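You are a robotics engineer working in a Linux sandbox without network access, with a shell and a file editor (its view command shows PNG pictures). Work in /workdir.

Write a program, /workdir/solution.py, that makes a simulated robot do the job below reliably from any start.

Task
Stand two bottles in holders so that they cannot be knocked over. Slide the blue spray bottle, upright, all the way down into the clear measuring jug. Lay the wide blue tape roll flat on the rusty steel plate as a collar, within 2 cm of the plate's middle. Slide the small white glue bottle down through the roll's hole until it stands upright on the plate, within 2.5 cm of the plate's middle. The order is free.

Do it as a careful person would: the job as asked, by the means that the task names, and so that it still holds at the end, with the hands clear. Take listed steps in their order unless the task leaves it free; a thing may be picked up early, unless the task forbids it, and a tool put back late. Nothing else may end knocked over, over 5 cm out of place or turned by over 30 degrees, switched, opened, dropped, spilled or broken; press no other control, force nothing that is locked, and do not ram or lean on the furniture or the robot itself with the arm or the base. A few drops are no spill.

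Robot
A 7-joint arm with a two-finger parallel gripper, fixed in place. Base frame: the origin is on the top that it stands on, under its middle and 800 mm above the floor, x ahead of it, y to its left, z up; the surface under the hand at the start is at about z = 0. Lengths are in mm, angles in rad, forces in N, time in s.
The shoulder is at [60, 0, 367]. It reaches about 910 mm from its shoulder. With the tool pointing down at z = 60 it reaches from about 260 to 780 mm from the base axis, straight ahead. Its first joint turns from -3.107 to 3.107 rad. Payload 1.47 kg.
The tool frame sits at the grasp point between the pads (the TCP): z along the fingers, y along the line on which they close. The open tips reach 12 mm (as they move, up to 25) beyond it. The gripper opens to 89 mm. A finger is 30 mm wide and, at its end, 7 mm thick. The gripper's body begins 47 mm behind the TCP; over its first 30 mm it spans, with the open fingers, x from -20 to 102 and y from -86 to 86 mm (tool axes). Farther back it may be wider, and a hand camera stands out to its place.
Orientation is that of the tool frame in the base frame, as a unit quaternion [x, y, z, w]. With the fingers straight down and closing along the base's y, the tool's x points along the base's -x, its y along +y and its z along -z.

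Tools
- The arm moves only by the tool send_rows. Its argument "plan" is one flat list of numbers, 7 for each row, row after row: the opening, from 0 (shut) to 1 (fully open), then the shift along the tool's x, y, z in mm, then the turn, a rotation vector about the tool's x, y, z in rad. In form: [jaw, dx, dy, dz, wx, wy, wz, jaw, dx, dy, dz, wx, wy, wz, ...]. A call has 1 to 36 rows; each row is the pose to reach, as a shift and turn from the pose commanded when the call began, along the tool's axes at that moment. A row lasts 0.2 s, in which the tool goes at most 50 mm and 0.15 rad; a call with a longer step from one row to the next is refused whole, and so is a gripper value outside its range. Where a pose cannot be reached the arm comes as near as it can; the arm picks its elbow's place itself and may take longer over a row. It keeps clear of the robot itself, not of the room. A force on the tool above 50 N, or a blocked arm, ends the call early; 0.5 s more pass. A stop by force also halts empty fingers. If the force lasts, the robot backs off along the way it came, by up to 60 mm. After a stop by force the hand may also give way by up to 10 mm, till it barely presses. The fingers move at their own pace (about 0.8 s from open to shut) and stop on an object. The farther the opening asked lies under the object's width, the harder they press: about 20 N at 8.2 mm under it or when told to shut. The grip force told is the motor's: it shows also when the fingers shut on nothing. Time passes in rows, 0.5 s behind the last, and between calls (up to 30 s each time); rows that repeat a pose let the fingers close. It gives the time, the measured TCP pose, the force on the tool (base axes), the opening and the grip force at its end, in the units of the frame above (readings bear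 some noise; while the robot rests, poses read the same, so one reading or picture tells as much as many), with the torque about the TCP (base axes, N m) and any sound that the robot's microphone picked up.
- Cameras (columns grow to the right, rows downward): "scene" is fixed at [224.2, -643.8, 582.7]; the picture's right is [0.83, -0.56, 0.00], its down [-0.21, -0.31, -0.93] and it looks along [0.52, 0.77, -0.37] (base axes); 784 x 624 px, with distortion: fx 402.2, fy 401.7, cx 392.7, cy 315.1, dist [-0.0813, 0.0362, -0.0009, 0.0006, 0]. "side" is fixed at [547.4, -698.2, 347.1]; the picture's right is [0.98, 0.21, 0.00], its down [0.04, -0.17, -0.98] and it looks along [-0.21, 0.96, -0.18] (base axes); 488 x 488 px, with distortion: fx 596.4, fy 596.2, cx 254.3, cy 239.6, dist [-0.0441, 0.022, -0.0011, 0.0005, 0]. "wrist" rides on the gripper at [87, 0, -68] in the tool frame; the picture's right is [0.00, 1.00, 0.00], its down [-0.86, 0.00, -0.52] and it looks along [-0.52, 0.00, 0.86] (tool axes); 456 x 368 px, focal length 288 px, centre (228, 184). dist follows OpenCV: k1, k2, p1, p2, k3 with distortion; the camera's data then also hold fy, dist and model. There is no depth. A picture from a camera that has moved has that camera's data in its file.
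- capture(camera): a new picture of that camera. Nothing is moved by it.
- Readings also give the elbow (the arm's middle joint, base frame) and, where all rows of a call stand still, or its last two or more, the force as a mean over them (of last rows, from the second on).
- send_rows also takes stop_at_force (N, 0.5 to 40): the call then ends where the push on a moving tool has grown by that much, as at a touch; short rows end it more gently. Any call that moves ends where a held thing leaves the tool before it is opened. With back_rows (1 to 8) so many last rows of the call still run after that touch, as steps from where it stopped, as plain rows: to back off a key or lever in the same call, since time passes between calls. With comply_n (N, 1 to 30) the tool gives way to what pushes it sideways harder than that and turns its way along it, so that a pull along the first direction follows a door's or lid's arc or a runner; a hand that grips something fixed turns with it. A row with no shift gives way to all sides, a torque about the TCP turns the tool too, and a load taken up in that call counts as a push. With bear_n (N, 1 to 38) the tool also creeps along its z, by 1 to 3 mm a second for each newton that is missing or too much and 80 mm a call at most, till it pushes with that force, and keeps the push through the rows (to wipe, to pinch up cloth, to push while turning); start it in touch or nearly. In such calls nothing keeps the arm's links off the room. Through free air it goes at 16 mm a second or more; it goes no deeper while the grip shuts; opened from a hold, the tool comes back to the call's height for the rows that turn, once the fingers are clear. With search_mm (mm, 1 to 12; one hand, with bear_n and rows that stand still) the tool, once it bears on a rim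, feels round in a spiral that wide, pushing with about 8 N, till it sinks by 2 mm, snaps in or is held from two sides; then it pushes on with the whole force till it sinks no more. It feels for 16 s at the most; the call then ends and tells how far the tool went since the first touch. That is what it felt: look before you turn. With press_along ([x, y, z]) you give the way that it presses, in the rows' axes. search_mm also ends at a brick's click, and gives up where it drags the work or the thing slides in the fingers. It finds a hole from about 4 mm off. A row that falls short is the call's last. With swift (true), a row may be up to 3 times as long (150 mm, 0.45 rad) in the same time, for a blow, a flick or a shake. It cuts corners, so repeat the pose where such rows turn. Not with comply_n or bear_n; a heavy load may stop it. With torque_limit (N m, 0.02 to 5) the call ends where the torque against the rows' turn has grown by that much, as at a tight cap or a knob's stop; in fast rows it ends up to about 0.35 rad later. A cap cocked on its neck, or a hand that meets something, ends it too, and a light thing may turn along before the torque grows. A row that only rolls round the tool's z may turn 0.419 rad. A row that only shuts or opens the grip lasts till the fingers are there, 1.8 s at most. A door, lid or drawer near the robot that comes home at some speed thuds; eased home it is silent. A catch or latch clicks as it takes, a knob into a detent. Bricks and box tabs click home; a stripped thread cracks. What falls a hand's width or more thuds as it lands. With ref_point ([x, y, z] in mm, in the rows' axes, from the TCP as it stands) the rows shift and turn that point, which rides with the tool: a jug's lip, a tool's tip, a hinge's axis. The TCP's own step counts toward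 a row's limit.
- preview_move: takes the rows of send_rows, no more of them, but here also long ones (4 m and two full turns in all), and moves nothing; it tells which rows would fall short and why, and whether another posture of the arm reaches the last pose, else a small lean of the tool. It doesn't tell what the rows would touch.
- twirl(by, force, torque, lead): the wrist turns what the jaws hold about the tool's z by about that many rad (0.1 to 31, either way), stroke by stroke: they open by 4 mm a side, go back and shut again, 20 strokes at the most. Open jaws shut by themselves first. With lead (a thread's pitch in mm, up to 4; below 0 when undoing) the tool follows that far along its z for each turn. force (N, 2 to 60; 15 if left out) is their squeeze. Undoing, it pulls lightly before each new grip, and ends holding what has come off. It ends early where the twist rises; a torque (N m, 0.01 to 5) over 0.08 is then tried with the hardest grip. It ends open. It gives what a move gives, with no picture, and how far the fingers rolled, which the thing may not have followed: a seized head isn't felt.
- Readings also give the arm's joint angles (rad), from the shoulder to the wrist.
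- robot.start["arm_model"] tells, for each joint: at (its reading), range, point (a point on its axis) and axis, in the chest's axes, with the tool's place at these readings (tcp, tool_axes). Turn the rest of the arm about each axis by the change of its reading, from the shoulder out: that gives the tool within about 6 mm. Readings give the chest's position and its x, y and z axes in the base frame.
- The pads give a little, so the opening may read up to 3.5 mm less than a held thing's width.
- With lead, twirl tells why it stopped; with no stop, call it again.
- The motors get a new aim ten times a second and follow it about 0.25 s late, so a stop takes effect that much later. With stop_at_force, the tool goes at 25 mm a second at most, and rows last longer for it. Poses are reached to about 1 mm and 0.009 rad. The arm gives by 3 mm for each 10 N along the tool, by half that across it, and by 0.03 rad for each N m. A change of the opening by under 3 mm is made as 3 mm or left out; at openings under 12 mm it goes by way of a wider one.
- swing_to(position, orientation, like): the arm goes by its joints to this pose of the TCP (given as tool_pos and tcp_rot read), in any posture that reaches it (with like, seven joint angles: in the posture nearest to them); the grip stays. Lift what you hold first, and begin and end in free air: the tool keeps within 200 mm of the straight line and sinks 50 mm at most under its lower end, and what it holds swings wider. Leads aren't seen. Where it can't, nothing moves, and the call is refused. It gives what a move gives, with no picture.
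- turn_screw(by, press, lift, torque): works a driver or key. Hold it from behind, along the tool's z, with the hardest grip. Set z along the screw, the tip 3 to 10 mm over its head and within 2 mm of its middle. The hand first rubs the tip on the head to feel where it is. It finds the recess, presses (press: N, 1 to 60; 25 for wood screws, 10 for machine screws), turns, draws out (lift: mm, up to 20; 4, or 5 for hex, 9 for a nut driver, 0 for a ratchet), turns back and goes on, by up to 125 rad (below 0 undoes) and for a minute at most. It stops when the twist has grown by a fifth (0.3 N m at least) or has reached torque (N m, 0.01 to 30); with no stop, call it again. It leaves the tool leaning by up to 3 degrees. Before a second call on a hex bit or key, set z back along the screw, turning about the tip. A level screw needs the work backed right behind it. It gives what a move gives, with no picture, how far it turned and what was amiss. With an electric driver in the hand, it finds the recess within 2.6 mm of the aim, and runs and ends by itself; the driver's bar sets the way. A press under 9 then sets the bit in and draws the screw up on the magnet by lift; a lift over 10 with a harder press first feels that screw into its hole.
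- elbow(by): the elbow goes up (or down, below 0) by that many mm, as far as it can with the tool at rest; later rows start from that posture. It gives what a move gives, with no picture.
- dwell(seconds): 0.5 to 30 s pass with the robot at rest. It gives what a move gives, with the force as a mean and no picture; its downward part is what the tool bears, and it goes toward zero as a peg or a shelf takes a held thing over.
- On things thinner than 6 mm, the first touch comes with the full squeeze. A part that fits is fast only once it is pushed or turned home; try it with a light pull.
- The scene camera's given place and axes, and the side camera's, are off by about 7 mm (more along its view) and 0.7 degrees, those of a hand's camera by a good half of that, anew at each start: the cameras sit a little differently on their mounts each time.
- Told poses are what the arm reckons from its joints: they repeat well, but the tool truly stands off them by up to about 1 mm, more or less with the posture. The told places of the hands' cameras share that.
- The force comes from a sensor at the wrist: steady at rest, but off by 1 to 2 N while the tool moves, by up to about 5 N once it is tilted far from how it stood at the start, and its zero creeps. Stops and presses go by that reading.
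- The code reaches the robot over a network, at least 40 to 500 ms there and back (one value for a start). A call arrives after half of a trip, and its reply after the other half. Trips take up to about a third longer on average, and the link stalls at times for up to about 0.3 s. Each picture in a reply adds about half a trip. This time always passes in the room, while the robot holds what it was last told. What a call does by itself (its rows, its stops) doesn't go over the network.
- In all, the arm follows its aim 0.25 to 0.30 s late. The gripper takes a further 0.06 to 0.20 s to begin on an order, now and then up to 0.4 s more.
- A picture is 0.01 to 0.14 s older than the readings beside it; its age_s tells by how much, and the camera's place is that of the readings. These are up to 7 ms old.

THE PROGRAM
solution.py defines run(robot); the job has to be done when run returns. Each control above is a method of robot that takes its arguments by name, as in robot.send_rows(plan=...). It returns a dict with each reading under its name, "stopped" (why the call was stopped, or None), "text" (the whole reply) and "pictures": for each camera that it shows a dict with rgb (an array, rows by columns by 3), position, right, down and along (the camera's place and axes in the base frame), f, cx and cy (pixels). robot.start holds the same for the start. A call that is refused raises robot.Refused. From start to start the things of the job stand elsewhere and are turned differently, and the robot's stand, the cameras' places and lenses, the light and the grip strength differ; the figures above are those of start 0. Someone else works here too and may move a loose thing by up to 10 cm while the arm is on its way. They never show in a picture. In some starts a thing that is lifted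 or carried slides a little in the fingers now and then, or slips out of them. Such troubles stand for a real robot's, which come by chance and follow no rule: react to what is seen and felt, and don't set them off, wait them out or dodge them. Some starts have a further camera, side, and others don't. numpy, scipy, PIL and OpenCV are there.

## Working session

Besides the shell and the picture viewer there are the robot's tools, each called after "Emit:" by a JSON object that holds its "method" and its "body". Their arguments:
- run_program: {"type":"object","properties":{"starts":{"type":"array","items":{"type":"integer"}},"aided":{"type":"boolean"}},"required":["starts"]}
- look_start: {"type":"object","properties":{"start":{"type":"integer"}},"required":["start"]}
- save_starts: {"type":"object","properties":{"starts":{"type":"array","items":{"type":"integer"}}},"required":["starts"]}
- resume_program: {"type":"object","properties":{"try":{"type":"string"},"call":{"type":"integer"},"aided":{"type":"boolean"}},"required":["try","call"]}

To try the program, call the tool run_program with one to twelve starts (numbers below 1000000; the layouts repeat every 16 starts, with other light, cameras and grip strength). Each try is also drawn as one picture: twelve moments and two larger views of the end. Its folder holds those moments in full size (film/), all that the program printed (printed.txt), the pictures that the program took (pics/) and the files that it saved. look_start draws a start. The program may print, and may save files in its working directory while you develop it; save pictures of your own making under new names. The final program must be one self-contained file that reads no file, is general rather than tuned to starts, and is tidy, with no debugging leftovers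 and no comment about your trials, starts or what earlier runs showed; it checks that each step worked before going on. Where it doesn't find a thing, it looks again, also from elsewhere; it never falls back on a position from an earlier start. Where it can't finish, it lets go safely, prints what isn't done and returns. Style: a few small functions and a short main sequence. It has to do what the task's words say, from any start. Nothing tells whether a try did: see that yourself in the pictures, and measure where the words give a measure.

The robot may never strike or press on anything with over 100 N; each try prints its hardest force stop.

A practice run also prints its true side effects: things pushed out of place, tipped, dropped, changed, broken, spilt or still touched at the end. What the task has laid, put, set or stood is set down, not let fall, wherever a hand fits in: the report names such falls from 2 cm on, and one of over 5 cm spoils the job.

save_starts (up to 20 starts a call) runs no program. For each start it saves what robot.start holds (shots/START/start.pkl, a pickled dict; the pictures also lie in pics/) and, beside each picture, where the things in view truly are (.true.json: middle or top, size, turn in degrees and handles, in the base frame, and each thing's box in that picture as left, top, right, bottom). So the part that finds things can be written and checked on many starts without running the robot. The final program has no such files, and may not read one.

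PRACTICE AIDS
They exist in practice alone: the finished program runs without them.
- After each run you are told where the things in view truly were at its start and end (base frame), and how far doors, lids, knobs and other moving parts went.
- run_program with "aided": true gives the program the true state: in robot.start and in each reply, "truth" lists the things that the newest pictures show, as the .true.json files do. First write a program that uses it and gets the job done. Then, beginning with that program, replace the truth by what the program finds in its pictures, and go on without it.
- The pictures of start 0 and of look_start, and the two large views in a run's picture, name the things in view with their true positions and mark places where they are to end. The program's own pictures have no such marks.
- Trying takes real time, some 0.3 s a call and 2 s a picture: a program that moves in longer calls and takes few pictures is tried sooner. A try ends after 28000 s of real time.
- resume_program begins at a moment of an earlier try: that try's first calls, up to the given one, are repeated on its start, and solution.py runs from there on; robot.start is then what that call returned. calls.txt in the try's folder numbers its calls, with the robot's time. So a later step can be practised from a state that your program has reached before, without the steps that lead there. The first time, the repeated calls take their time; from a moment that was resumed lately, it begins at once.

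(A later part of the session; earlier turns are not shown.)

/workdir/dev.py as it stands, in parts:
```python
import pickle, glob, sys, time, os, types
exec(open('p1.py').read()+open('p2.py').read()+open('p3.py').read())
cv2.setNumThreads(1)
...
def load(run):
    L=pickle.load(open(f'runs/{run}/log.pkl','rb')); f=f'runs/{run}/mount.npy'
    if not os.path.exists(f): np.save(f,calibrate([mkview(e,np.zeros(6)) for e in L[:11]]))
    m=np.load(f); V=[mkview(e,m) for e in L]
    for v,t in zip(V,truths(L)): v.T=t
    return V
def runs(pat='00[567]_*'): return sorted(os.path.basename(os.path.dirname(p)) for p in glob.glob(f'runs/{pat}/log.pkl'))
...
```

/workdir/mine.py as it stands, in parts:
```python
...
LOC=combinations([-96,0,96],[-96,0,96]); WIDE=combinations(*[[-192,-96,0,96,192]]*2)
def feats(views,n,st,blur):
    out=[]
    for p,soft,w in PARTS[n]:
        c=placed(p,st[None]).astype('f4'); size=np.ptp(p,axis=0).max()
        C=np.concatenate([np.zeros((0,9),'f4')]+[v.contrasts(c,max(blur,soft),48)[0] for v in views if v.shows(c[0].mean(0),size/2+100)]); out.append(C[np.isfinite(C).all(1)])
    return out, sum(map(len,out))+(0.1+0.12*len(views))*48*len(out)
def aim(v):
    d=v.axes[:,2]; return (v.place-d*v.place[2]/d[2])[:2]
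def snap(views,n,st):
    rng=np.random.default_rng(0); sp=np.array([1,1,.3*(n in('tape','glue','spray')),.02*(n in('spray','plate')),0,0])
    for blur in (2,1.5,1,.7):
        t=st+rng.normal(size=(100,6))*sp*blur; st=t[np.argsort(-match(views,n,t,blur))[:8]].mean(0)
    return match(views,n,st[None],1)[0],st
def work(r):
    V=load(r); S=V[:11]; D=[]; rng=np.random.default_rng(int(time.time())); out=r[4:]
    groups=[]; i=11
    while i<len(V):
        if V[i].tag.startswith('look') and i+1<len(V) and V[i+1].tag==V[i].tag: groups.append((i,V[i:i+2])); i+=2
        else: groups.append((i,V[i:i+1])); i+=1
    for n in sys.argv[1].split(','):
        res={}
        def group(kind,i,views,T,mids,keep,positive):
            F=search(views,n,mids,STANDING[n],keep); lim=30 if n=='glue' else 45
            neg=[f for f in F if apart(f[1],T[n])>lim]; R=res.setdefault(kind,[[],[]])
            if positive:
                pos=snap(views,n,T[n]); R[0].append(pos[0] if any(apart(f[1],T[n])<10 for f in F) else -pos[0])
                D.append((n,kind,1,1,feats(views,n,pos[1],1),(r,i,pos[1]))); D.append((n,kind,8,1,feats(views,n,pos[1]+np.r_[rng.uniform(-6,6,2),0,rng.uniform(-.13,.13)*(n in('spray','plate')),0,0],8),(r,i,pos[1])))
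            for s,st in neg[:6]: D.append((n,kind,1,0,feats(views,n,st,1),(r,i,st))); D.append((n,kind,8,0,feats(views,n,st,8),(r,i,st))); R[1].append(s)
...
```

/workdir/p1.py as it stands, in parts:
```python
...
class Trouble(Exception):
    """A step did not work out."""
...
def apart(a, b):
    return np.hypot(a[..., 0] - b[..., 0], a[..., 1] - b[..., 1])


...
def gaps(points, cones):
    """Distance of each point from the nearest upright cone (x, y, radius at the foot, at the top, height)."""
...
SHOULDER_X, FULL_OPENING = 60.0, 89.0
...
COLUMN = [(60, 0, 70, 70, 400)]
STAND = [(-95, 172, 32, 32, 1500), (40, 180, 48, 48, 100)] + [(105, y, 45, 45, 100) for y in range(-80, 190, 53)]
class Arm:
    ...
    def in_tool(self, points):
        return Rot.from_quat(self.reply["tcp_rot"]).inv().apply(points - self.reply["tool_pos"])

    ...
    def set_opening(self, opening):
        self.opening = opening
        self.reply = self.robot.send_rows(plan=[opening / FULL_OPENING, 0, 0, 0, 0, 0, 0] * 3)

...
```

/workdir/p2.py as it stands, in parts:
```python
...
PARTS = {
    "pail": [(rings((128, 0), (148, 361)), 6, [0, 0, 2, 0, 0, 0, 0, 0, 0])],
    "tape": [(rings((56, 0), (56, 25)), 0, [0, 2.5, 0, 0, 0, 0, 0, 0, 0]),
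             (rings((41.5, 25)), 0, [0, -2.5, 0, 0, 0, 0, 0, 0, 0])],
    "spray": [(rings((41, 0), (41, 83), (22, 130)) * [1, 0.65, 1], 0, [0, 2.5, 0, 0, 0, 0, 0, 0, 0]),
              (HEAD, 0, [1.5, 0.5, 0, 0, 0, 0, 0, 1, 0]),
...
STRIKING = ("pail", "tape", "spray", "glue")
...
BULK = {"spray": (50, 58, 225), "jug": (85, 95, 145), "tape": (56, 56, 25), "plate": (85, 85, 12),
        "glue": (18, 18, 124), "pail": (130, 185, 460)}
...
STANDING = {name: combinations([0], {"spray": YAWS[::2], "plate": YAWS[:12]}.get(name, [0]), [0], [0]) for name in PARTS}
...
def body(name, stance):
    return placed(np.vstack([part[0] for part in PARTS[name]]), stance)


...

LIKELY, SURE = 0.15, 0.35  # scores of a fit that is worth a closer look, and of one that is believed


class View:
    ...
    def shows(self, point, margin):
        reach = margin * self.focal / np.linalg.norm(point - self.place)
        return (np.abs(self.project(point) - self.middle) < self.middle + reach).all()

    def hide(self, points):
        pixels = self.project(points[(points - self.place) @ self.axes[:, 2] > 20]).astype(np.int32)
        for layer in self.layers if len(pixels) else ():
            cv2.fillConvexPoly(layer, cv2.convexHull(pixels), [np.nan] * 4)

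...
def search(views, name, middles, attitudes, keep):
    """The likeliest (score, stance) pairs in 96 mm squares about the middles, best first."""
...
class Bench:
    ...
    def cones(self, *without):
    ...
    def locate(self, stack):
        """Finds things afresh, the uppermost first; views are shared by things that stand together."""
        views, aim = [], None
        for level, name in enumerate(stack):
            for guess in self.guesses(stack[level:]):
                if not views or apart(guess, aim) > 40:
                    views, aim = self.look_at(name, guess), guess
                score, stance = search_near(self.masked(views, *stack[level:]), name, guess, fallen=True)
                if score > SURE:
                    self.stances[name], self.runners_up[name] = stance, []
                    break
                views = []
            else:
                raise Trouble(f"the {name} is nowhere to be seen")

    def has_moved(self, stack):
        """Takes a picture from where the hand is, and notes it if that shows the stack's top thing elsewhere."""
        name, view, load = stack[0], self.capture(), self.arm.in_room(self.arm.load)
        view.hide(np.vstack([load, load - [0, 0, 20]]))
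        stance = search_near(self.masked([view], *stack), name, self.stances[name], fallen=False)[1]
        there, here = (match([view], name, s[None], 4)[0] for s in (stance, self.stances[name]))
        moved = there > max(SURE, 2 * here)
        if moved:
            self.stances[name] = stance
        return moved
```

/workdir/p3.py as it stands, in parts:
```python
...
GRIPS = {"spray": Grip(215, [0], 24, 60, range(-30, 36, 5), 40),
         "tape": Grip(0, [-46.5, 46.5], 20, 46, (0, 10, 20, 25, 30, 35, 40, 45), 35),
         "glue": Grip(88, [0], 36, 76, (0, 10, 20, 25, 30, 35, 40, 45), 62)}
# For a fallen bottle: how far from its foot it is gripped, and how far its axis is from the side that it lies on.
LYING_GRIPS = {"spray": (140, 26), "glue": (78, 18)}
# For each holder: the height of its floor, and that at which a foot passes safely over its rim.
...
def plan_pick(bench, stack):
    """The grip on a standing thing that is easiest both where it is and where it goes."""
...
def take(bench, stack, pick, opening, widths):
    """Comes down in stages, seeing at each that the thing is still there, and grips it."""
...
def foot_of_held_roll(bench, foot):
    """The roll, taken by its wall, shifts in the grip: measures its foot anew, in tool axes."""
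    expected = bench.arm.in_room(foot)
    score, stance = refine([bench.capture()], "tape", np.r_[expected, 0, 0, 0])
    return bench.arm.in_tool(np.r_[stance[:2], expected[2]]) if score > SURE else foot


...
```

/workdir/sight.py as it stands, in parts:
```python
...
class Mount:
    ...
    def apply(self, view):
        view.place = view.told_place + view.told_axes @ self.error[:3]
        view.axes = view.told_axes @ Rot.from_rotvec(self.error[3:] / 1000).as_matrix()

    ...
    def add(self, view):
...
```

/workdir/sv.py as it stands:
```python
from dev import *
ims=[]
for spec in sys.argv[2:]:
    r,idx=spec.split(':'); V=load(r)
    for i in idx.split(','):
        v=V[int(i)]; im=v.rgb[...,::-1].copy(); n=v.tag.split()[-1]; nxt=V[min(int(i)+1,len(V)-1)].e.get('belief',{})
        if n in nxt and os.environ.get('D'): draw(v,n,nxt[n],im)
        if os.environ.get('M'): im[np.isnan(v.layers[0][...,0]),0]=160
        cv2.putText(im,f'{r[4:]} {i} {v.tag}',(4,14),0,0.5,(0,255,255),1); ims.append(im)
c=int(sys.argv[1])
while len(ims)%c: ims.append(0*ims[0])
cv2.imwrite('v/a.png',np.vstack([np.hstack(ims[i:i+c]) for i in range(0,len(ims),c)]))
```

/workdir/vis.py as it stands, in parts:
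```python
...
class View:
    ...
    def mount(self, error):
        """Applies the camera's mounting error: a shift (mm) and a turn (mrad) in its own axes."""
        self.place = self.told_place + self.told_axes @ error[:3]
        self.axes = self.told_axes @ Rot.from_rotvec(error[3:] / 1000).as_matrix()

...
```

```bash
cd /workdir && python - <<'EOF'
s=open('mine.py').read()
a=s.index("    for n in sys.argv[1]"); 
s=s[:a]+'''    bare={i for i,g in groups if rng.random()<.25}
    for n in PARTS:
        res={}
        def group(kind,i,views,T,mids,keep,positive):
            F=search(views,n,mids,STANDING[n],keep); lim=30 if n=='glue' else 45
            neg=[f for f in F if apart(f[1],T[n])>lim]; R=res.setdefault(kind,[[],[]])
            if positive:
                pos=snap(views,n,T[n]); R[0].append(pos[0] if any(apart(f[1],T[n])<10 for f in F) else -pos[0])
                D.append((n,kind,1,1,feats(views,n,pos[1],1),(r,i,pos[1]))); D.append((n,kind,8,1,feats(views,n,pos[1]+np.r_[rng.uniform(-6,6,2),0,rng.uniform(-.13,.13)*(n in('spray','plate')),0,0],8),(r,i,pos[1])))
            for s,st in neg[:6]: D.append((n,kind,1,0,feats(views,n,st,1),(r,i,st))); D.append((n,kind,8,0,feats(views,n,st,8),(r,i,st))); R[1].append(s)
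        if n in sys.argv[1].split(','):
            group('survey',0,S,S[-1].T,G,8,True)
            for i,g in groups:
                T=g[0].T; tag=g[0].tag.split()
                if tag[0]=='survey' or T.get(n+'_tilt',0)>10 or T[n][2]>30 or tag[0]=='held': continue
                covered=n=='plate' and apart(T['tape'],T['plate'])<120 or n=='jug' and apart(T['jug'],T['spray'])<50
                if covered and i in bare: continue
                mine=g[0].shows(T[n][:3],0) and (tag[-1]==n or len(g)==2 and apart(aim(g[0]),T[n])<(120 if covered else 50))
                if len(g)==2: group('bare' if i in bare else 'cover' if covered and mine else 'look',i,g,T,aim(g[0])+rng.uniform(-48,48,2)+WIDE,3,mine)
                elif tag[-1]==n and tag[0] in('check','hover'): group('one',i,g,T,aim(g[0])+rng.uniform(-48,48,2)+LOC,3,mine and n not in('plate','glue'))
                if len(g)==2 and mine and not covered: k=rng.integers(2); group('one',i+k,g[k:k+1],T,T[n][:2]+rng.uniform(-48,48,2)+LOC,3,True)
            out+=f' | {n}'+''.join(f" {k[0]} {min(p) if p else np.nan:.2f}/{max(q+[0]):.2f}".replace('0.','.').replace('nan','') for k,(p,q) in res.items())
        if n in STRIKING:
            for i,g in [(0,S)]+groups:
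                for v in g if i not in bare else ():
                    if n in v.T and not (n=='tape' and apart(v.T['tape'],v.T['glue'])<60): v.hide(body(n,v.T[n]))
                    elif n=='tape': v.later=True
                    if n=='glue' and hasattr(v,'later'): v.hide(body('tape',v.T['tape']))
    if os.environ.get('V'): print(out,flush=True)
    return D
if __name__=='__main__':
    D=sum(Pool(2).map(work,runs(sys.argv[3] if len(sys.argv)>3 else '0*'),1),[]); pickle.dump(D,open(sys.argv[2],'wb'))
'''
open('mine.py','w').write(s)
EOF
cat > train.py <<'EOF'
from dev import *
from scipy.optimize import minimize
D=sum([pickle.load(open(f,'rb')) for f in sys.argv[2:]],[])
SC=np.array([.15,.08,.06,.35,.12,.05,.03,.15,.1]); LAM=float(os.environ.get('LAM',.03)); TH=float(os.environ.get('TH',.35))
for n in sys.argv[1].split(','):
    d=[e for e in D if e[0]==n]; P=len(PARTS[n]); y=np.array([e[3] for e in d]); fine=np.array([e[2]==1 for e in d]); kind=np.array([e[1] for e in d]); den=np.array([e[4][1] for e in d])
    X=[np.concatenate([e[4][0][k] for e in d]).astype(float) for k in range(P)]; I=[np.concatenate([np.full(len(e[4][0][k]),i) for i,e in enumerate(d)]) for k in range(P)]
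    w0=np.array([p[2] for p in PARTS[n]],float); sv=kind=='survey'
    th=np.where(fine,np.where(sv,TH-.07,TH),np.where(sv,TH-.14,TH-.1)); wt=np.where(y==1,(y==0).sum()/(y==1).sum()/2,1)*np.where(fine,1,.6)*np.where(sv,2,1)*np.where(kind=='bare',.5,1)
    def sc(w):
        E=[np.tanh(X[k]@w[k]) for k in range(P)]; return sum(np.bincount(I[k],E[k],len(d)) for k in range(P))/den,E
    def f(w):
        w=w.reshape(P,9)/SC; s,E=sc(w); z=(1-2*y)*(s-th)/.06; L=(wt*np.logaddexp(0,z)).sum()/wt.sum(); g=wt/(1+np.exp(-z))*(1-2*y)/.06/den/wt.sum()
        G=np.array([X[k].T@(g[I[k]]*(1-E[k]**2)) for k in range(P)])/SC; u=w*SC; lam=LAM/P
        return L+lam*(u**2).sum(),(G+2*lam*u).ravel()
    r=minimize(f,(w0*SC).ravel(),jac=True,method='L-BFGS-B',bounds=([(None,None)]*8+[(None,0)])*P); w=r.x.reshape(P,9)/SC
    print(n,f((w0*SC).ravel())[0].round(3),round(r.fun,3)); print(w.round(1).tolist())
    for ww in (w0,w):
        s,_=sc(ww)
        print('  ',*[f'{k[0]}{"" if fi else "~"} +{np.percentile(s[m&(y==1)],[0,50]) if (m&(y==1)).any() else ""} -{np.percentile(s[m&(y==0)],[100]) if (m&(y==0)).any() else ""}'.replace('0.','.') for k in ('survey','look','cover','one','bare') for fi in (1,0) for m in [(kind==k)&(fine==fi)] if m.any()])
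EOF
export OMP_NUM_THREADS=1 OPENBLAS_NUM_THREADS=1; time python mine.py plate,glue,jug,spray m3.pkl '00[5-8]_*'; python train.py plate,jug,glue,spray m3.pkl
```

```text
plate 0.349 0.065
[[-2.8, -0.6, -4.1, -0.1, -1.6, 2.9, -9.3, 2.7, -1.5], [0.8, 0.7, 9.1, -0.5, 0.1, 3.9, 4.8, -1.0, -1.2]]
   s +[.37 .5 ] -[.3] s~ +[.37 .47] -[.35] l +[.47 .58] -[.35] l~ +[.47 .61] -[.4] c +[.41 .54] -[.26] c~ +[.42 .58] -[.31] o +[.46 .57] -[.34] o~ +[.45 .6 ] -[.42] b +[.55 .56] -[.43] b~ +[.45 .54] -[.53]
   s +[.46 .54] -[.29] s~ +[.37 .49] -[.35] l +[.5  .57] -[.28] l~ +[.41 .57] -[.38] c +[.33 .52] -[.25] c~ +[.25 .43] -[.29] o +[.38 .56] -[.31] o~ +[.3  .55] -[.39] b +[.56 .58] -[.21] b~ +[.36 .41] -[.27]
jug 0.202 0.076
[[-3.9, 6.8, -6.2, -0.8, 1.3, 1.5, 3.4, 2.0, 0.0], [3.5, 5.9, -2.2, -0.3, 0.2, -4.3, 10.8, 2.5, -4.0], [-1.0, 1.8, -0.5, -0.4, -1.2, 11.2, -12.3, 2.9, 0.0]]
   s +[.34 .46] -[.26] s~ +[.26 .4 ] -[.29] l +[.4  .49] -[.31] l~ +[.27 .42] -[.37] c +[.41 .5 ] -[.2] c~ +[.25 .45] -[.25] o +[.4  .49] -[.22] o~ +[.19 .48] -[.32] b +[.39 .51] -[.38] b~ +[.21 .48] -[.42]
   s +[.36 .44] -[.16] s~ +[.27 .45] -[.2] l +[.47 .57] -[.25] l~ +[.23 .45] -[.31] c +[.43 .51] -[.15] c~ +[.29 .49] -[.17] o +[.37 .56] -[.22] o~ +[.27 .55] -[.23] b +[.46 .55] -[.22] b~ +[.26 .47] -[.28]
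glue 0.467 0.155
[[2.1, 1.0, -0.2, -0.0, 1.4, 0.7, 4.9, 0.1, -1.2]]
   s +[.56 .6 ] -[.36] s~ +[.45 .68] -[.43] l +[.58 .69] -[.37] l~ +[.44 .72] -[.51] o +[.49 .66] -[.42] o~ +[.3  .72] -[.58] b +[.71 .75] -[.36] b~ +[.57 .7 ] -[.51]
   s +[.36 .42] -[.24] s~ +[.3  .45] -[.25] l +[.39 .46] -[.28] l~ +[.16 .43] -[.39] o +[.29 .49] -[.27] o~ +[.03 .42] -[.41] b +[.47 .57] -[.2] b~ +[.33 .53] -[.39]
spray 0.185 0.07
[[0.2, 5.8, 3.3, 0.3, 1.7, 3.5, 2.8, 0.6, -2.4], [4.3, 3.5, 1.7, -0.0, -0.1, 0.7, 1.6, -0.2, 0.0], [-0.6, 0.3, -2.1, 0.1, 0.6, 4.8, 4.9, -0.6, -0.5]]
   s +[.37 .5 ] -[.21] s~ +[.3 .5] -[.25] l +[.45 .54] -[.27] l~ +[.2  .57] -[.39] o +[.32 .5 ] -[.31] o~ +[.13 .53] -[.44] b +[.51 .54] -[.38] b~ +[.41 .59] -[.47]
   s +[.4 .5] -[.14] s~ +[.33 .43] -[.15] l +[.48 .53] -[.24] l~ +[.36 .47] -[.22] o +[.29 .51] -[.26] o~ +[.22 .44] -[.37] b +[.46 .51] -[.37] b~ +[.38 .43] -[.3]
real	7m15.106s
user	14m0.910s
sys	0m2.189s
```

```bash
cd /workdir && python - <<'EOF'
s=open('dev.py').read()
s=s.replace("exec(open('p1.py').read()+open('p2.py').read()+open('p3.py').read())","""exec(open(os.environ['SRC']).read() if 'SRC' in os.environ else open('p1.py').read()+open('p2.py').read()+open('p3.py').read())
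import json
if 'W' in os.environ and os.path.exists(os.environ['W']):
    for n,w in json.load(open(os.environ['W'])).items(): PARTS[n]=[(p[0],p[1],x) for p,x in zip(PARTS[n],w)]""")
open('dev.py','w').write(s)
s=open('train.py').read()
s=s.replace("; TH=float(os.environ.get('TH',.35))","; OUT={}").replace("    d=[e for e in D if e[0]==n];","    TH=.47 if n=='glue' else .35; d=[e for e in D if e[0]==n];")
s=s.replace("print(w.round(1).tolist())","print(w.round(1).tolist()); OUT[n]=w.round(1).tolist()")
s+="if 'WOUT' in os.environ: json.dump(OUT,open(os.environ['WOUT'],'w'))\n"
open('train.py','w').write(s)
s=open('p2.py').read()
s=s.replace('''LIKELY, SURE = 0.15, 0.35  # scores of a fit that is worth a closer look, and of one that is believed
''','''# Scores of a fit that is worth a closer look, and of one that is believed.
LIKELY, SURE = 0.15, {"tape": 0.4, "spray": 0.35, "glue": 0.45, "plate": 0.35, "jug": 0.33}
''').replace('if score > SURE:','if score > SURE[name]:').replace('max(SURE, 2 * here)','max(SURE[name], 2 * here)')
open('p2.py','w').write(s)
s=open('p3.py').read()
s=s.replace('if score > SURE else','if score > SURE["tape"] else').replace('(140, 26)','(132, 26)')
open('p3.py','w').write(s)
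EOF
cat p1.py p2.py p3.py > snap1.py
cat > loop.sh <<'EOF'
export OMP_NUM_THREADS=1 OPENBLAS_NUM_THREADS=1 SRC=snap1.py
F="m3.pkl"
WOUT=w3.json python train.py plate,jug,glue,spray $F > tr3.txt
for k in 4 5 6; do
  W=w$((k-1)).json python mine.py plate,glue,jug,spray m$k.pkl '00[5-8]_*'
  W=w$((k-1)).json python train.py plate,jug,glue,spray m$k.pkl > ev$k.txt
  F="$F m$k.pkl"
  W=w$((k-1)).json WOUT=w$k.json python train.py plate,jug,glue,spray $F > tr$k.txt
done
EOF
nohup bash loop.sh > loop.out 2>&1 &
cat > knock.py <<'EOF'


# ======== development: lets the first carry of each bottle end in a fall
_carry, KNOCKED = carry, set()
def carry(bench, stack):
    name, arm = stack[0], bench.arm
    if name == "tape" or name in KNOCKED: return _carry(bench, stack)
    grip, stance, pick = GRIPS[name], bench.stances[name], plan_pick(bench, stack)
    take(bench, stack, pick, grip.opening, (grip.width - 7, grip.width + 7))
    KNOCKED.add(name)
    rng = np.random.default_rng(int(abs(bench.mount[3]) * 1e4) + len(name))
    H = BULK[name][2]; best = None
    heads = (stance[3] + np.array([1, -1]) * np.pi / 2) if name == "spray" else pick[3] + rng.uniform(-np.pi, np.pi, 12)
    for h in rng.permutation(heads):
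        d = np.array([np.cos(h), np.sin(h), 0]); pts = stance[:3] + np.outer(np.linspace(0, H + 40, 6), d) + [0, 0, 10]
        g = min(gaps(pts, bench.cones(name) + COLUMN + STAND).min(), 45)
        edge = bench.stances["plate"][:2] - bench.stances["jug"][:2]
        if name == "spray": g -= 30 * max(0, d[:2] @ (bench.stances["glue"][:2] - bench.stances["jug"][:2]) / 300)
        if best is None or g > best[0]: best = g, d
    d = best[1]; r = 26 if name == "spray" else 18; ang = 0.5 if name == "spray" else 0.42
    R = Rot.from_quat(arm.reply["tcp_rot"]); ax = R.inv().apply(np.cross([0, 0, 1], d)); piv = arm.in_tool(stance[:3] + r * d)
    up = R.inv().apply([0, 0, 3.0]); plan = []
    for a in np.linspace(0, ang, 9)[1:]: plan += [0, *(piv - Rot.from_rotvec(a * ax).apply(piv) + up), *(a * ax)]
    arm.reply = arm.robot.send_rows(plan=plan); arm.load = arm.load[:0]
    arm.set_opening(FULL_OPENING)
    up = Rot.from_quat(arm.reply["tcp_rot"]).inv().apply([0, 0, 30.0]); plan = []
    for k in range(1, 7): plan += [1, *(k * up), *(-ang * ax * max(0, k - 2) / 4)]
    arm.reply = arm.robot.send_rows(plan=plan)
    raise Trouble("knocked on purpose")
EOF
cat p1.py p2.py p3.py knock.py dbg.py > solution.py; python -c "import solution"
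```

```text
(no output)
```

Emit:
{"method": "run_program", "body": {"starts": [0,1,2,4], "aided": true}}

```text
start 0: the program ran to its end; ended at 1019 s after 614 calls; force stops 0; side effects: lot card was pushed out of place; picture: runs/009_start0/film.png
truly, at the start (base frame, mm): spray bottle middle [315.0, 193.0, 112.0], turned 27.0 degrees; measuring jug middle [614.0, 112.0, 73.0], turned -85.0 degrees; masking tape middle [486.0, 291.0, 13.0], turned -53.0 degrees; steel plate middle [542.0, 542.0, 6.0], turned -170.0 degrees; glue bottle middle [443.0, 392.0, 62.0], turned 155.0 degrees; spray bottle trigger middle [287.0, 179.0, 180.0], turned to -0.0 degrees (shut 0.0, open 20.0); lot card middle [385.0, 39.0, 1.0], turned -118.0 degrees; rubber stamp middle [453.0, -71.0, 39.0], turned -157.0 degrees; ink pad middle [297.0, -113.0, 8.0], turned -135.0 degrees
truly, at the end (base frame, mm): spray bottle middle [166.0, 187.0, 22.0], turned 109.0 degrees; measuring jug middle [649.0, 30.0, 73.0], turned -83.0 degrees; masking tape middle [544.0, 543.0, 25.0], turned -139.0 degrees; steel plate middle [542.0, 542.0, 6.0], turned -170.0 degrees; glue bottle middle [543.0, 544.0, 74.0], turned 68.0 degrees; rubber stamp middle [462.0, -90.0, 39.0], turned -152.0 degrees
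truly, parts that move: spray bottle trigger turns from 0 (shut) to 20 (open) degrees: -0 at the start, -0 to -0 on the way, -0 at the end; pail handle turns from 0 (shut) to 237 (open) degrees: -0 at the start, -0 to -0 on the way, -0 at the end
spray: knocked on purpose
spray: it has been moved
spray: it slipped out of the fingers
spray: it slipped out of the fingers
spray: it lies out of reach
glue: knocked on purpose
spray: it has been moved
spray: it slipped out of the fingers
spray: it slipped out of the fingers
spray: it slipped out of the fingers
spray: it slipped out of the fingers
spray: it lies out of reach
spray: it lies out of reach
spray: it lies out of reach
Not done: spray to jug (too many attempts)

start 1: the program ran to its end; ended at 960 s after 527 calls; force stops 0; side effects: none; picture: runs/009_start1/film.png
truly, at the start (base frame, mm): spray bottle middle [246.0, 149.0, 112.0], turned -9.0 degrees; measuring jug middle [648.0, 34.0, 73.0], turned -79.0 degrees; masking tape middle [821.0, 203.0, 13.0], turned 11.0 degrees; steel plate middle [596.0, 441.0, 6.0], turned 113.0 degrees; glue bottle middle [327.0, 233.0, 62.0], turned -125.0 degrees; spray bottle trigger middle [216.0, 154.0, 180.0], turned to -0.0 degrees (shut 0.0, open 20.0); lot card middle [385.0, 39.0, 1.0], turned -118.0 degrees
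truly, at the end (base frame, mm): spray bottle middle [205.0, -6.0, 25.0], turned -17.0 degrees; measuring jug middle [648.0, 34.0, 73.0], turned -79.0 degrees; masking tape middle [597.0, 441.0, 25.0], turned 19.0 degrees; steel plate middle [596.0, 441.0, 6.0], turned 113.0 degrees; glue bottle middle [596.0, 441.0, 74.0], turned 136.0 degrees; tape measure middle [530.0, -177.0, 33.0], turned -115.0 degrees; rubber stamp middle [453.0, -71.0, 39.0], turned -157.0 degrees
truly, parts that move: spray bottle trigger turns from 0 (shut) to 20 (open) degrees: -0 at the start, -0 to -0 on the way, -0 at the end; pail handle turns from 0 (shut) to 237 (open) degrees: -0 at the start, -0 to -0 on the way, -0 at the end; front green latch turns from 0 (shut) to 180 (open) degrees: -0 at the start, -0 to -0 on the way, -0 at the end
spray: knocked on purpose
spray: it lies out of reach
spray: it lies out of reach
spray: it lies out of reach
spray: it lies out of reach
spray: it lies out of reach
spray: it lies out of reach
spray: it lies out of reach
glue: knocked on purpose
glue: it slipped out of the fingers
spray: it lies out of reach
spray: it lies out of reach
spray: it lies out of reach
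spray: it lies out of reach
spray: it lies out of reach
spray: it lies out of reach
spray: it lies out of reach
spray: it lies out of reach
Not done: spray to jug (too many attempts)

start 2: the program ran to its end; ended at 801 s after 489 calls; force stops 0; side effects: white bottle tipped; sprayer on the floor; picture: runs/009_start2/film.png
truly, at the start (base frame, mm): spray bottle middle [286.0, 246.0, 112.0], turned 28.0 degrees; measuring jug middle [739.0, 176.0, 73.0], turned -109.0 degrees; masking tape middle [493.0, 255.0, 13.0], turned -137.0 degrees; steel plate middle [603.0, 398.0, 6.0], turned -18.0 degrees; glue bottle middle [400.0, 429.0, 62.0], turned 72.0 degrees; rubber stamp middle [417.0, -106.0, 39.0], turned -157.0 degrees; tape measure middle [495.0, -212.0, 33.0], turned -115.0 degrees; lot card middle [350.0, 4.0, 1.0], turned -118.0 degrees; bolt middle [350.0, -223.0, 9.0], turned -130.0 degrees; spray bottle trigger middle [259.0, 231.0, 180.0], turned to -0.0 degrees (shut 0.0, open 20.0); motorcycle battery middle [382.0, -311.0, 61.0], turned -135.0 degrees; ink pad middle [261.0, -148.0, 8.0], turned -135.0 degrees; yellow charging connector middle [579.0, -310.0, 17.0], turned -135.0 degrees; bolt middle [265.0, -293.0, 9.0], turned -165.0 degrees
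truly, at the end (base frame, mm): spray bottle middle [-281.0, 281.0, -778.0], turned 99.0 degrees; measuring jug middle [739.0, 176.0, 73.0], turned -109.0 degrees; masking tape middle [603.0, 398.0, 25.0], turned 117.0 degrees; steel plate middle [603.0, 398.0, 6.0], turned -18.0 degrees; glue bottle middle [439.0, 502.0, 18.0], turned 152.0 degrees; motorcycle battery middle [382.0, -311.0, 61.0], turned -135.0 degrees; bolt middle [265.0, -293.0, 9.0], turned -165.0 degrees; ink pad middle [261.0, -148.0, 8.0], turned -135.0 degrees; bolt middle [350.0, -223.0, 9.0], turned -130.0 degrees; rubber stamp middle [417.0, -106.0, 39.0], turned -157.0 degrees; tape measure middle [495.0, -212.0, 33.0], turned -115.0 degrees; lot card middle [353.0, 1.0, 1.0], turned -121.0 degrees; wire brush middle [159.0, -456.0, 20.0], turned -127.0 degrees; pine block middle [276.0, -544.0, 18.0], turned -119.0 degrees; yellow charging connector middle [579.0, -310.0, 17.0], turned -135.0 degrees; hex steel rod middle [-11.0, -421.0, 6.0], turned -63.0 degrees
truly, parts that move: spray bottle trigger turns from 0 (shut) to 20 (open) degrees: -0 at the start, -0 to -0 on the way, -0 at the end; pail handle turns from 0 (shut) to 237 (open) degrees: -0 at the start, -0 to -0 on the way, -0 at the end; front green latch turns from 0 (shut) to 180 (open) degrees: -0 at the start, -0 to -0 on the way, -0 at the end; charger fan turns from 0 (shut) to 360 (open) degrees: -0 at the start, -0 to -0 on the way, -0 at the end; charger power key slides from 0 (shut) to 2 (open) mm: -0 at the start, -0 to -0 on the way, -0 at the end; charge needle turns from 0 (shut) to 100 (open) degrees: 0 at the start, 0 to 0 on the way, 0 at the end
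spray: knocked on purpose
glue: knocked on purpose
glue: it lies out of reach
glue: it lies out of reach
glue: it lies out of reach
glue: it lies out of reach
glue: it lies out of reach
glue: it lies out of reach
glue: it lies out of reach
Not done: spray to jug (the spray is nowhere to be seen)
Not done: glue to tape (too many attempts)

start 4: the program ran to its end; ended at 557 s after 325 calls; force stops 0; side effects: none; picture: runs/009_start4/film.png
truly, at the start (base frame, mm): spray bottle middle [218.0, 179.0, 112.0], turned -152.0 degrees; measuring jug middle [675.0, 99.0, 73.0], turned -70.0 degrees; masking tape middle [808.0, 361.0, 13.0], turned -7.0 degrees; steel plate middle [649.0, 573.0, 6.0], turned -46.0 degrees; glue bottle middle [469.0, 564.0, 62.0], turned 140.0 degrees; spray bottle trigger middle [245.0, 194.0, 180.0], turned to -0.0 degrees (shut 0.0, open 20.0); lot card middle [385.0, 110.0, 1.0], turned -118.0 degrees
truly, at the end (base frame, mm): spray bottle middle [679.0, 113.0, 116.0], turned -170.0 degrees; measuring jug middle [675.0, 99.0, 73.0], turned -70.0 degrees; masking tape middle [649.0, 571.0, 25.0], turned 9.0 degrees; steel plate middle [649.0, 573.0, 6.0], turned -46.0 degrees; glue bottle middle [468.0, 564.0, 62.0], turned 141.0 degrees; pail handle middle [776.0, 595.0, 223.0], turned to -0.0 degrees (shut 0.0, open 237.0)
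truly, parts that move: spray bottle trigger turns from 0 (shut) to 20 (open) degrees: -0 at the start, -0 to -0 on the way, -0 at the end; pail handle turns from 0 (shut) to 237 (open) degrees: -0 at the start, -0 to -0 on the way, -0 at the end; front green latch turns from 0 (shut) to 180 (open) degrees: -0 at the start, -0 to -0 on the way, -0 at the end
spray: knocked on purpose
spray: the hand met something on its way down
spray: the hand met something on its way down
spray: the hand met something on its way down
tape: it has been moved
glue: knocked on purpose
  File "solution.py", line 646, in let_go
    arm.line(raised(arm.pose, HOVER))
    ~~~~~~~~^^^^^^^^^^^^^^^^^^^^^^^^^
  File "solution.py", line 214, in line
    return self.rows(self.pose + np.outer(np.arange(1, count + 1) / count, way), **guards)
           ~~~~~~~~~^^^^^^^^^^^^^^^^^^^^^^^^^^^^^^^^^^^^^^^^^^^^^^^^^^^^^^^^^^^^^^^^^^^^^^
  File "solution.py", line 205, in rows
    self.reply = self.robot.send_rows(plan=plan.ravel().tolist(), **guards)
                 ~~~~~~~~~~~~~~~~~~~~^^^^^^^^^^^^^^^^^^^^^^^^^^^^^^^^^^^^^^
  File "solution.py", line 818, in call
    try: r = getattr(self.r, k)(**kw)
             ~~~~~~~~~~~~~~~~~~^^^^^^
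           ~~~~~~~~~~~~^^
Refused: row 1 steps farther than a row can; nothing moved
```

```bash
cd /workdir && grep -n -A26 -m1 "^search_near \[1[89]\]" runs/009_start0/dbg.txt | cut -c1-190; for s in 0 1 2 4; do echo == $s; grep "^search_near.* \(spray\|glue\)" runs/009_start$s/dbg.txt | awk '{$1="";print}' | cut -c1-100 | head -$((s==0?22:9)); done; grep -h "jug" runs/009_start0/dbg.txt | grep search_near | cut -c1-120 | head
```

```text
88:search_near [18] 2.3s spray 0.56 [343.81 120.9   21.57   0.46   0.     1.57] err [-51.3 100.3  29.6]
89-route [18] 0.1s [599.86 124.66 298.74   0.23   0.42] zmax 347.0
90-      swing_to t=151.9 [454.8, 195.1, 323.0] q=[ 0.4 -0.2 -0.   2.4  0.4  0.8 -1.1] F=[-0.5, -0.5, 0.2] w=88.8  
91-      swing_to t=153.7 [559.8, 150.7, 305.6] q=[ 0.2 -0.   0.   2.3  0.2  0.5 -0.4] F=[-0.6, -0.3, 0.0] w=88.8  
92-      swing_to t=155.0 [600.2, 124.9, 299.0] q=[ 0.2  0.1  0.   2.2 -0.   0.4  0. ] F=[-0.8, 0.1, 0.1] w=88.8  
93-route [19] 0.1s [625.97 171.41 294.13   1.27   0.14] zmax 299.0
94-      swing_to t=157.3 [617.7, 154.0, 295.7] q=[ 0.2  0.3  0.   1.9  0.2  0.8 -0.8] F=[-0.3, -0.2, 0.1] w=88.8  
95-      swing_to t=158.5 [625.5, 171.5, 294.6] q=[ 0.2  0.4  0.1  1.7  0.1  1.  -1.1] F=[-0.1, 0.0, 0.3] w=88.8  
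96-search_near [20] 0.1s jug 0.53 [612.5 128.1   0.    0.    0.    0. ] err [-0.2  1.2  0. ]
97-route [20] 0.1s [402.61   2.71 116.85   2.03   0.52] zmax 295.0
98-      swing_to t=160.9 [537.6, 82.4, 236.0] q=[ 0.   0.2  0.   2.1  0.4  0.9 -1.8] F=[0.0, -0.5, 0.4] w=88.8  
99-      swing_to t=162.6 [420.4, 9.9, 167.1] q=[-0.2  0.1 -0.   2.4  0.5  1.  -2.5] F=[0.1, -0.5, 0.7] w=88.8  
100-      swing_to t=163.6 [402.3, 2.9, 157.2] q=[-0.2  0.1 -0.   2.4  0.5  1.  -2.6] F=[0.1, -0.3, 0.6] w=88.8  
101-      swing_to t=164.7 [402.8, 2.6, 117.3] q=[-0.2  0.3  0.   2.4  0.5  0.9 -2.7] F=[-0.2, -0.5, 0.7] w=88.8  
102-      send_rows t=166.5 [402.6, 2.6, 117.1] q=[-0.2  0.3  0.   2.4  0.5  0.9 -2.7] F=[0.0, -0.5, 0.6] w=69.6  
103-      send_rows t=169.2 [403.3, 2.7, 66.4] q=[-0.3  0.4  0.1  2.4  0.6  0.8 -2.7] F=[0.2, -0.4, 0.8] w=69.6  
104-search_near [21] 0.2s spray 0.34 [343.47 126.    27.54   0.47   0.     1.57] err [-51.7 105.4  35.5]
105-has_moved [21] 0.2s spray False [-51.3 100.3  29.6]
106-      send_rows t=172.0 [402.1, 3.4, 27.2] q=[-0.3  0.5  0.1  2.4  0.6  0.7 -2.8] F=[-0.4, -0.4, 1.7] w=69.6  
107-search_near [22] 0.1s spray 0.31 [341.69 127.37  31.5    0.5    0.     1.57] err [-55.4 107.7  46.5]
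108-has_moved [22] 0.1s spray False [-53.3 101.3  36.6]
109-      send_rows t=174.7 [403.9, 2.4, 31.2] q=[-0.3  0.5  0.1  2.4  0.6  0.7 -2.8] F=[0.6, -0.1, 11.6] w=32.0  
110-      send_rows t=180.4 [329.5, 149.2, 129.1] q=[ 1.1  0.4 -0.1  2.4 -0.8  1.2 -0.3] F=[1.2, -0.1, 0.7] w=32.0  
111-      send_rows t=182.9 [329.1, 149.3, 121.7] q=[ 1.1  0.4 -0.1  2.4 -0.8  1.2 -0.3] F=[-0.2, 1.3, -2.7] w=32.0 stopped in row 9: the force on the tool changed by as much as was asked; t
112-      send_rows t=184.8 [329.0, 149.3, 123.0] q=[ 1.1  0.4 -0.1  2.4 -0.8  1.2 -0.3] F=[0.4, 0.8, 0.4] w=88.8  
113-      send_rows t=186.5 [302.4, 203.8, 158.1] q=[ 1.2  0.4 -0.   2.3 -0.7  1.4 -0.3] F=[0.4, 0.9, 0.4] w=88.8  
114-stand_up [22] 0.6s ('spray', 'jug') [301.47 100.7  -15.     0.63  95.  ]
== 0
 [12] 2.2s spray 0.54 [321.67 195.91 0.11 0.47 0. 0. ] err [-0.5 -0.7 0.1]
 [15] 0.3s spray 0.42 [322.24 196.43 0. 0.46 0. 0. ] err [ 0.1 -0.2 0. ]
 [16] 0.3s spray 0.36 [421.54 249.14 0.37 0.5 0. 0. ] err [99.4 52.5 0.4]
 [18] 2.3s spray 0.56 [343.81 120.9 21.57 0.46 0. 1.57] err [-51.3 100.3 29.6]
 [21] 0.2s spray 0.34 [343.47 126. 27.54 0.47 0. 1.57] err [-51.7 105.4 35.5]
 [22] 0.1s spray 0.31 [341.69 127.37 31.5 0.5 0. 1.57] err [-55.4 107.7 46.5]
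 [24] 2.3s spray 0.56 [231.54 190.74 17.99 0.64 0. 1.57] err [-69.9 90. 33. ]
 [27] 0.1s spray 0.29 [232.64 195.89 29.14 0.64 0. 1.57] err [-68.8 95.2 44.1]
 [28] 0.2s spray 0.31 [231.31 198.3 29.19 0.65 0. 1.57] err [-70.2 97.6 44.2]
 [30] 2.3s spray 0.56 [132.07 264.61 19.16 0.81 0. 1.57] err [-83.5 76.9 34.2]
 [33] 0.2s spray 0.22 [136.42 270. 14.75 0.79 0. 1.57] err [-79.1 82.2 29.7]
 [34] 0.1s spray 0.17 [128.84 260.13 10.47 0.79 0. 1.57] err [-86.7 72.4 25.5]
 [36] 2.3s spray 0.48 [182.36 225.9 16.19 1.44 0. 1.57] err [-113.8 13. 31.2]
 [39] 0.2s spray 0.37 [175.98 231.08 29.36 1.44 0. 1.57] err [-120.1 18.2 44.4]
 [41] 2.2s spray 0.56 [181.83 228. 18.91 1.44 0. 1.57] err [-114.3 15.1 33.9]
 [44] 0.2s spray 0.34 [179.56 230.63 28.06 1.44 0. 1.57] err [-116.6 17.7 43.1]
 [45] 0.2s spray 0.34 [175.25 231.82 29.92 1.43 0. 1.57] err [-120.9 18.9 44.9]
 [47] 2.0s spray 0.62 [163.57 228.16 18.84 1.44 0. 1.57] err [-113.5 14.2 33.8]
 [50] 0.2s spray 0.36 [159.23 232.59 28.42 1.43 0. 1.57] err [-117.9 18.7 43.4]
 [51] 0.1s spray 0.33 [158.39 232.71 30. 1.43 0. 1.57] err [-118.7 18.8 45. ]
 [53] 2.3s spray 0.62 [144.3 195.87 20.39 1.64 0. 1.57] err [-114.1 -9.1 34.4]
 [67] 0.8s glue 0.68 [441.27 392.26 0.03 0. 0. 0. ] err [-1.7 0.3 0. ]
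== 1
 [12] 2.2s spray 0.56 [253.78 147.17 0.05 6.12 0. 0. ] err [-0.1 -0.6 0.1]
 [15] 0.3s spray 0.45 [255.52 146.65 0.26 6.12 0. 0. ] err [ 1.6 -1.1 0.3]
 [16] 0.3s spray 0.34 [252.49 146.8 0.76 6.12 0. 0. ] err [-1.4 -1. 0.8]
 [18] 2.2s spray 0.52 [247.33 100.17 23.5 5.97 0. 1.57] err [ 34.7 108.5 32.5]
 [22] 2.2s spray 0.55 [244.42 100.07 22.13 5.99 0. 1.57] err [ 31.8 108.4 31.1]
 [26] 2.1s spray 0.57 [244.95 99.58 21.8 5.98 0. 1.57] err [ 32.3 107.9 30.8]
 [30] 1.9s spray 0.57 [245.05 99.71 22.16 5.99 0. 1.57] err [ 32.4 108.1 31.2]
 [34] 2.2s spray 0.55 [244.46 100.19 22.16 5.99 0. 1.57] err [ 31.8 108.5 31.2]
 [38] 2.0s spray 0.56 [244.84 99.94 22.7 5.99 0. 1.57] err [ 32.2 108.3 31.7]
== 2
 [12] 2.1s spray 0.5 [292.61 250.42 0.13 0.48 0. 0. ] err [-0.5 0.7 0.1]
 [15] 0.3s spray 0.43 [294.03 250.89 1.88 0.47 0. 0. ] err [1. 1.1 1.9]
 [16] 0.3s spray 0.38 [293.32 251.15 2.22 0.48 0. 0. ] err [0.3 1.4 2.2]
 [18] 2.2s spray 0.48 [278.13 172.25 27.84 0.57 0. 1.57] err [-61.6 93.9 39.8]
 [21] 0.2s spray 0.29 [282.28 167.1 31.29 0.61 0. 1.57] err [-57.4 88.7 43.3]
 [22] 0.2s spray 0.19 [283.57 167.7 24.88 0.61 0. 1.57] err [-56.1 89.3 36.9]
 [24] 2.2s spray 0.5 [257.75 166.75 22.29 0.68 0. 1.57] err [-73.5 88.7 34.3]
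 [27] 0.2s spray 0.36 [256.89 172.11 29.14 0.65 0. 1.57] err [-74.3 94.1 41.1]
 [28] 0.2s spray 0.34 [255.27 172.03 30.8 0.68 0. 1.57] err [-75.9 94. 42.8]
== 4
 [12] 2.3s spray 0.58 [211.02 175.85 0.6 3.63 0. 0. ] err [0.1 0.6 0.6]
 [15] 0.3s spray 0.52 [210.54 175.76 0.08 3.63 0. 0. ] err [-0.4 0.5 0.1]
 [16] 0.3s spray 0.53 [211.4 176.13 0.01 3.63 0. 0. ] err [0.5 0.9 0. ]
 [18] 2.4s spray 0.56 [229.3 108.78 20.77 3.83 0. -1.57] err [-72.4 85.7 28.8]
 [21] 0.2s spray 0.22 [232. 106.62 25.79 3.84 0. -1.57] err [-69.7 83.5 33.8]
 [23] 2.1s spray 0.62 [229.91 109.93 21.77 3.83 0. -1.57] err [-72.9 86. 30.8]
 [26] 0.2s spray 0.21 [231.53 112.99 24.25 3.82 0. -1.57] err [-71.3 89. 33.3]
 [28] 2.2s spray 0.61 [226.78 106.09 21.19 3.92 0. -1.57] err [-80.5 79.7 29.2]
 [31] 0.2s spray 0.23 [227.91 106.74 25.76 3.91 0. -1.57] err [-79.3 80.3 33.8]
search_near [14] 0.2s jug 0.5 [612.57 127.6    0.     0.     0.     0.  ] err [-0.1  0.7  0. ]
search_near [20] 0.1s jug 0.53 [612.5 128.1   0.    0.    0.    0. ] err [-0.2  1.2  0. ]
search_near [26] 0.1s jug 0.42 [646.87  46.3    0.     0.     0.     0.  ] err [-0.3  1.4  0. ]
search_near [32] 0.1s jug 0.51 [646.92  45.93   0.     0.     0.     0.  ] err [-0.3  1.   0. ]
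search_near [38] 0.1s jug 0.51 [647.08  46.14   0.     0.     0.     0.  ] err [-0.1  1.3  0. ]
search_near [43] 0.1s jug 0.52 [647.05  46.16   0.     0.     0.     0.  ] err [-0.1  1.3  0. ]
search_near [49] 0.2s jug 0.47 [647.19  45.5    0.     0.     0.     0.  ] err [0.  0.6 0. ]
search_near [55] 0.2s jug 0.49 [647.19  45.4    0.     0.     0.     0.  ] err [0.  0.5 0. ]
search_near [91] 0.1s jug 0.49 [647.03  45.16   0.     0.     0.     0.  ] err [-0.1  0.3  0. ]
search_near [96] 0.1s jug 0.52 [647.28  45.83   0.     0.     0.     0.  ] err [0.1 0.9 0. ]
```

View /workdir/runs/009_start0/film.png

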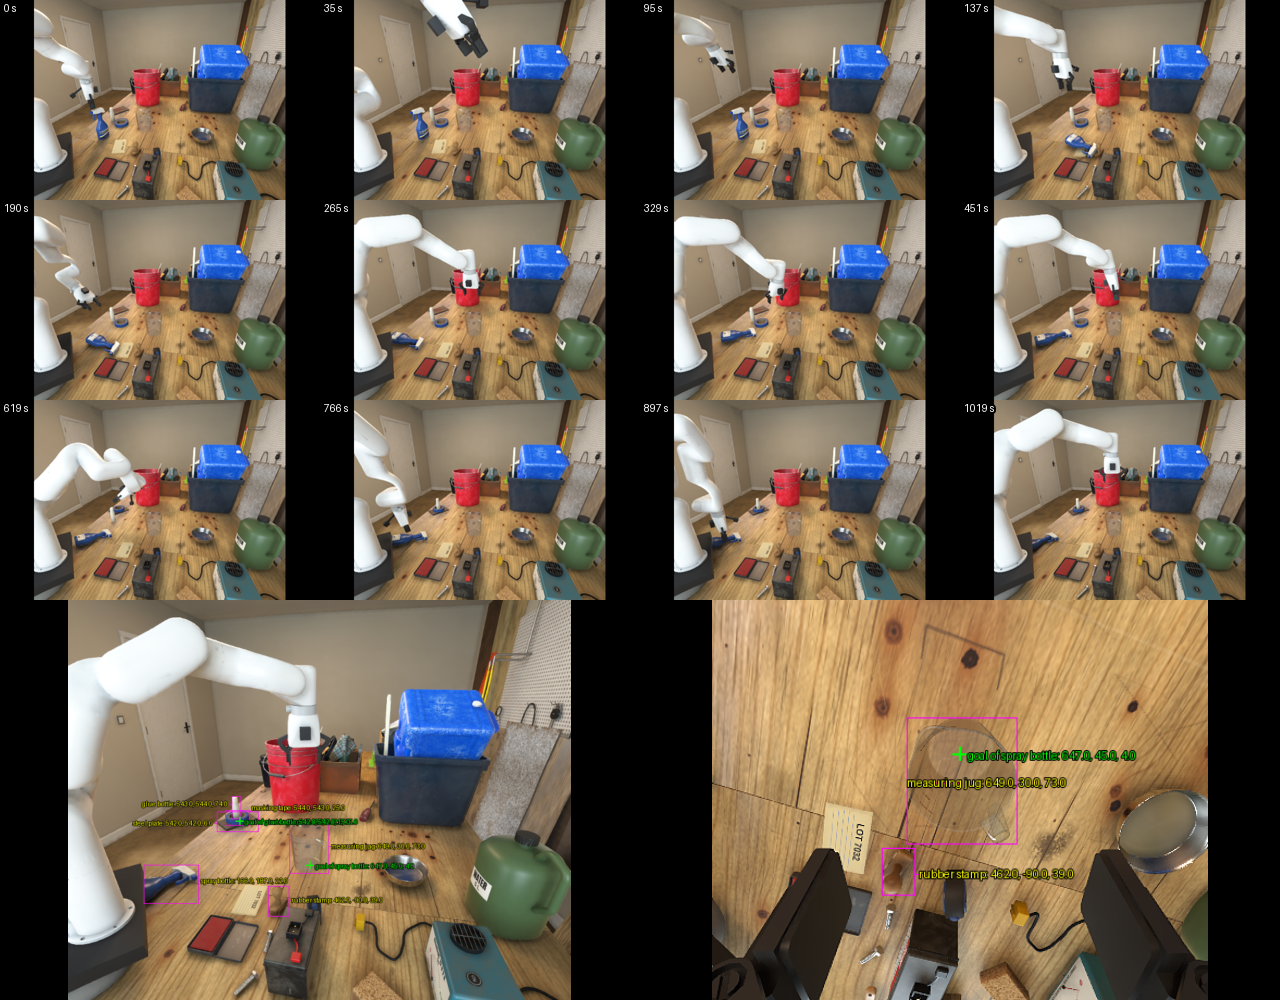

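```bash
cd /workdir && export OMP_NUM_THREADS=1 OPENBLAS_NUM_THREADS=1 && D=1 python sv.py 4 009_start0:17,21,22,23 009_start4:17,21,31,32 && grep -B3 "left the tool" runs/009_start0/dbg.txt runs/009_start1/dbg.txt -h | cut -c1-150 | grep -v has_moved | head -24; grep -A8 "^has_moved \[31\]" runs/009_start4/dbg.txt | cut -c1-150
```

```text
search_near [45] 0.2s spray 0.34 [175.25 231.82  29.92   1.43   0.     1.57] err [-120.9   18.9   44.9]
      send_rows t=376.0 [313.2, 211.3, 28.3] q=[ 0.4  0.7  0.1  2.1  0.4  1.  -2.9] F=[1.1, -0.4, 0.9] w=57.3  
      send_rows t=378.5 [279.6, 215.2, 86.5] q=[ 0.6  0.2  0.1  2.7  0.4  0.5 -2.6] F=[0.3, -0.1, 0.2] w=0.0 stopped in row 10: the held thing left th
--
search_near [51] 0.1s spray 0.33 [158.39 232.71  30.     1.43   0.     1.57] err [-118.7   18.8   45. ]
      send_rows t=423.6 [295.9, 211.7, 26.4] q=[ 0.4  0.7  0.1  2.2  0.4  1.  -2.9] F=[2.3, 0.9, 9.6] w=56.0  
      send_rows t=425.9 [264.1, 212.8, 79.1] q=[ 0.6  0.2  0.1  2.7  0.4  0.5 -2.7] F=[0.1, -0.4, 0.2] w=0.0 stopped in row 9: the held thing left the
--
search_near [98] 0.1s spray 0.31 [136.98 197.79  29.58   1.66   0.     1.57] err [-121.5   -7.2   43.6]
      send_rows t=763.0 [277.5, 206.0, 27.3] q=[ 0.5  0.5  0.1  2.4  0.3  0.7 -2.9] F=[1.3, -0.9, 6.4] w=51.5  
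      send_rows t=766.0 [232.2, 202.7, 97.9] q=[ 0.9 -0.  -0.1  3.  -0.5  0.1 -1.9] F=[-0.2, 0.1, 0.0] w=0.0 stopped in row 11: the held thing left th
--
search_near [104] 0.1s spray 0.32 [112.81 221.54  29.69   1.46   0.     1.57] err [-119.    15.6   44.7]
      send_rows t=810.3 [249.6, 203.8, 26.6] q=[ 0.5  0.6  0.1  2.3  0.5  0.9 -3. ] F=[1.5, 0.7, 0.9] w=56.3  
      send_rows t=813.0 [233.9, 205.3, 67.1] q=[-0.3  0.4  0.9  2.7 -0.1  0.6 -2.4] F=[0.6, -0.7, 0.0] w=25.9 stopped in row 6: the held thing left th
--
search_near [110] 0.2s spray 0.31 [108.51 219.61  29.28   1.48   0.     1.57] err [-119.2   12.6   44.3]
      send_rows t=855.7 [247.5, 206.1, 26.5] q=[ 0.4  0.6  0.1  2.3  0.5  0.9 -3. ] F=[2.5, 0.2, 11.0] w=55.7  
      send_rows t=858.6 [199.8, 208.0, 94.1] q=[ 0.7 -0.   0.3  2.9  0.4  0.3 -2.5] F=[0.3, -0.2, 0.0] w=0.0 stopped in row 11: the held thing left th
--
      send_rows t=902.4 [204.9, 201.3, 23.2] q=[ 1.   0.4 -0.   2.9 -0.1 -0.2  1. ] F=[2.4, -1.0, 6.6] w=46.4  
      send_rows t=906.0 [166.0, 198.6, 90.5] q=[ 1.8  0.5  0.2  2.9  1.7 -0.7  0.4] F=[-2.6, -2.0, 1.2] w=25.3  
      send_rows t=906.6 [165.4, 198.6, 90.2] q=[ 1.8  0.5  0.2  2.9  1.7 -0.7  0.4] F=[-0.7, 0.0, -0.3] w=0.0 stopped in row 1: the held thing left th
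--
has_moved [31] 0.2s spray False [-80.5  79.7  29.2]
      send_rows t=276.1 [319.6, 12.1, 36.5] q=[ 0.1  0.3 -0.1  2.7  0.6  0.4  0.2] F=[0.2, 0.3, 1.6] w=70.0 stopped in row 2: the force on the tool ch
      send_rows t=277.6 [320.2, 11.5, 38.4] q=[ 0.1  0.3 -0.1  2.7  0.6  0.5  0.2] F=[-0.7, -1.1, 7.0] w=60.8  
      send_rows t=279.4 [319.5, 11.2, 126.1] q=[ 0.1 -0.  -0.2  2.8  0.3  0.7  0.4] F=[0.1, -0.3, -0.4] w=60.0  
      send_rows t=281.1 [319.4, 11.1, 126.0] q=[ 0.1 -0.  -0.2  2.8  0.3  0.7  0.4] F=[-0.3, -0.3, -0.4] w=88.8  
route [31] 0.1s [320.09  15.23 292.42  -1.27   0.42] zmax 292.0
      swing_to t=283.0 [319.3, 12.8, 209.2] q=[ 0.  -0.6  0.   2.9 -0.   0.8  1.1] F=[-0.3, -0.5, -0.3] w=88.8  
      swing_to t=284.7 [319.9, 14.8, 292.6] q=[ 0.3 -0.7  0.1  2.8 -0.4  1.1  1.8] F=[-0.2, -0.7, 0.1] w=88.8  
route [32] 0.3s [328.86  41.69 290.54   1.35   0.28] zmax 293.0
```

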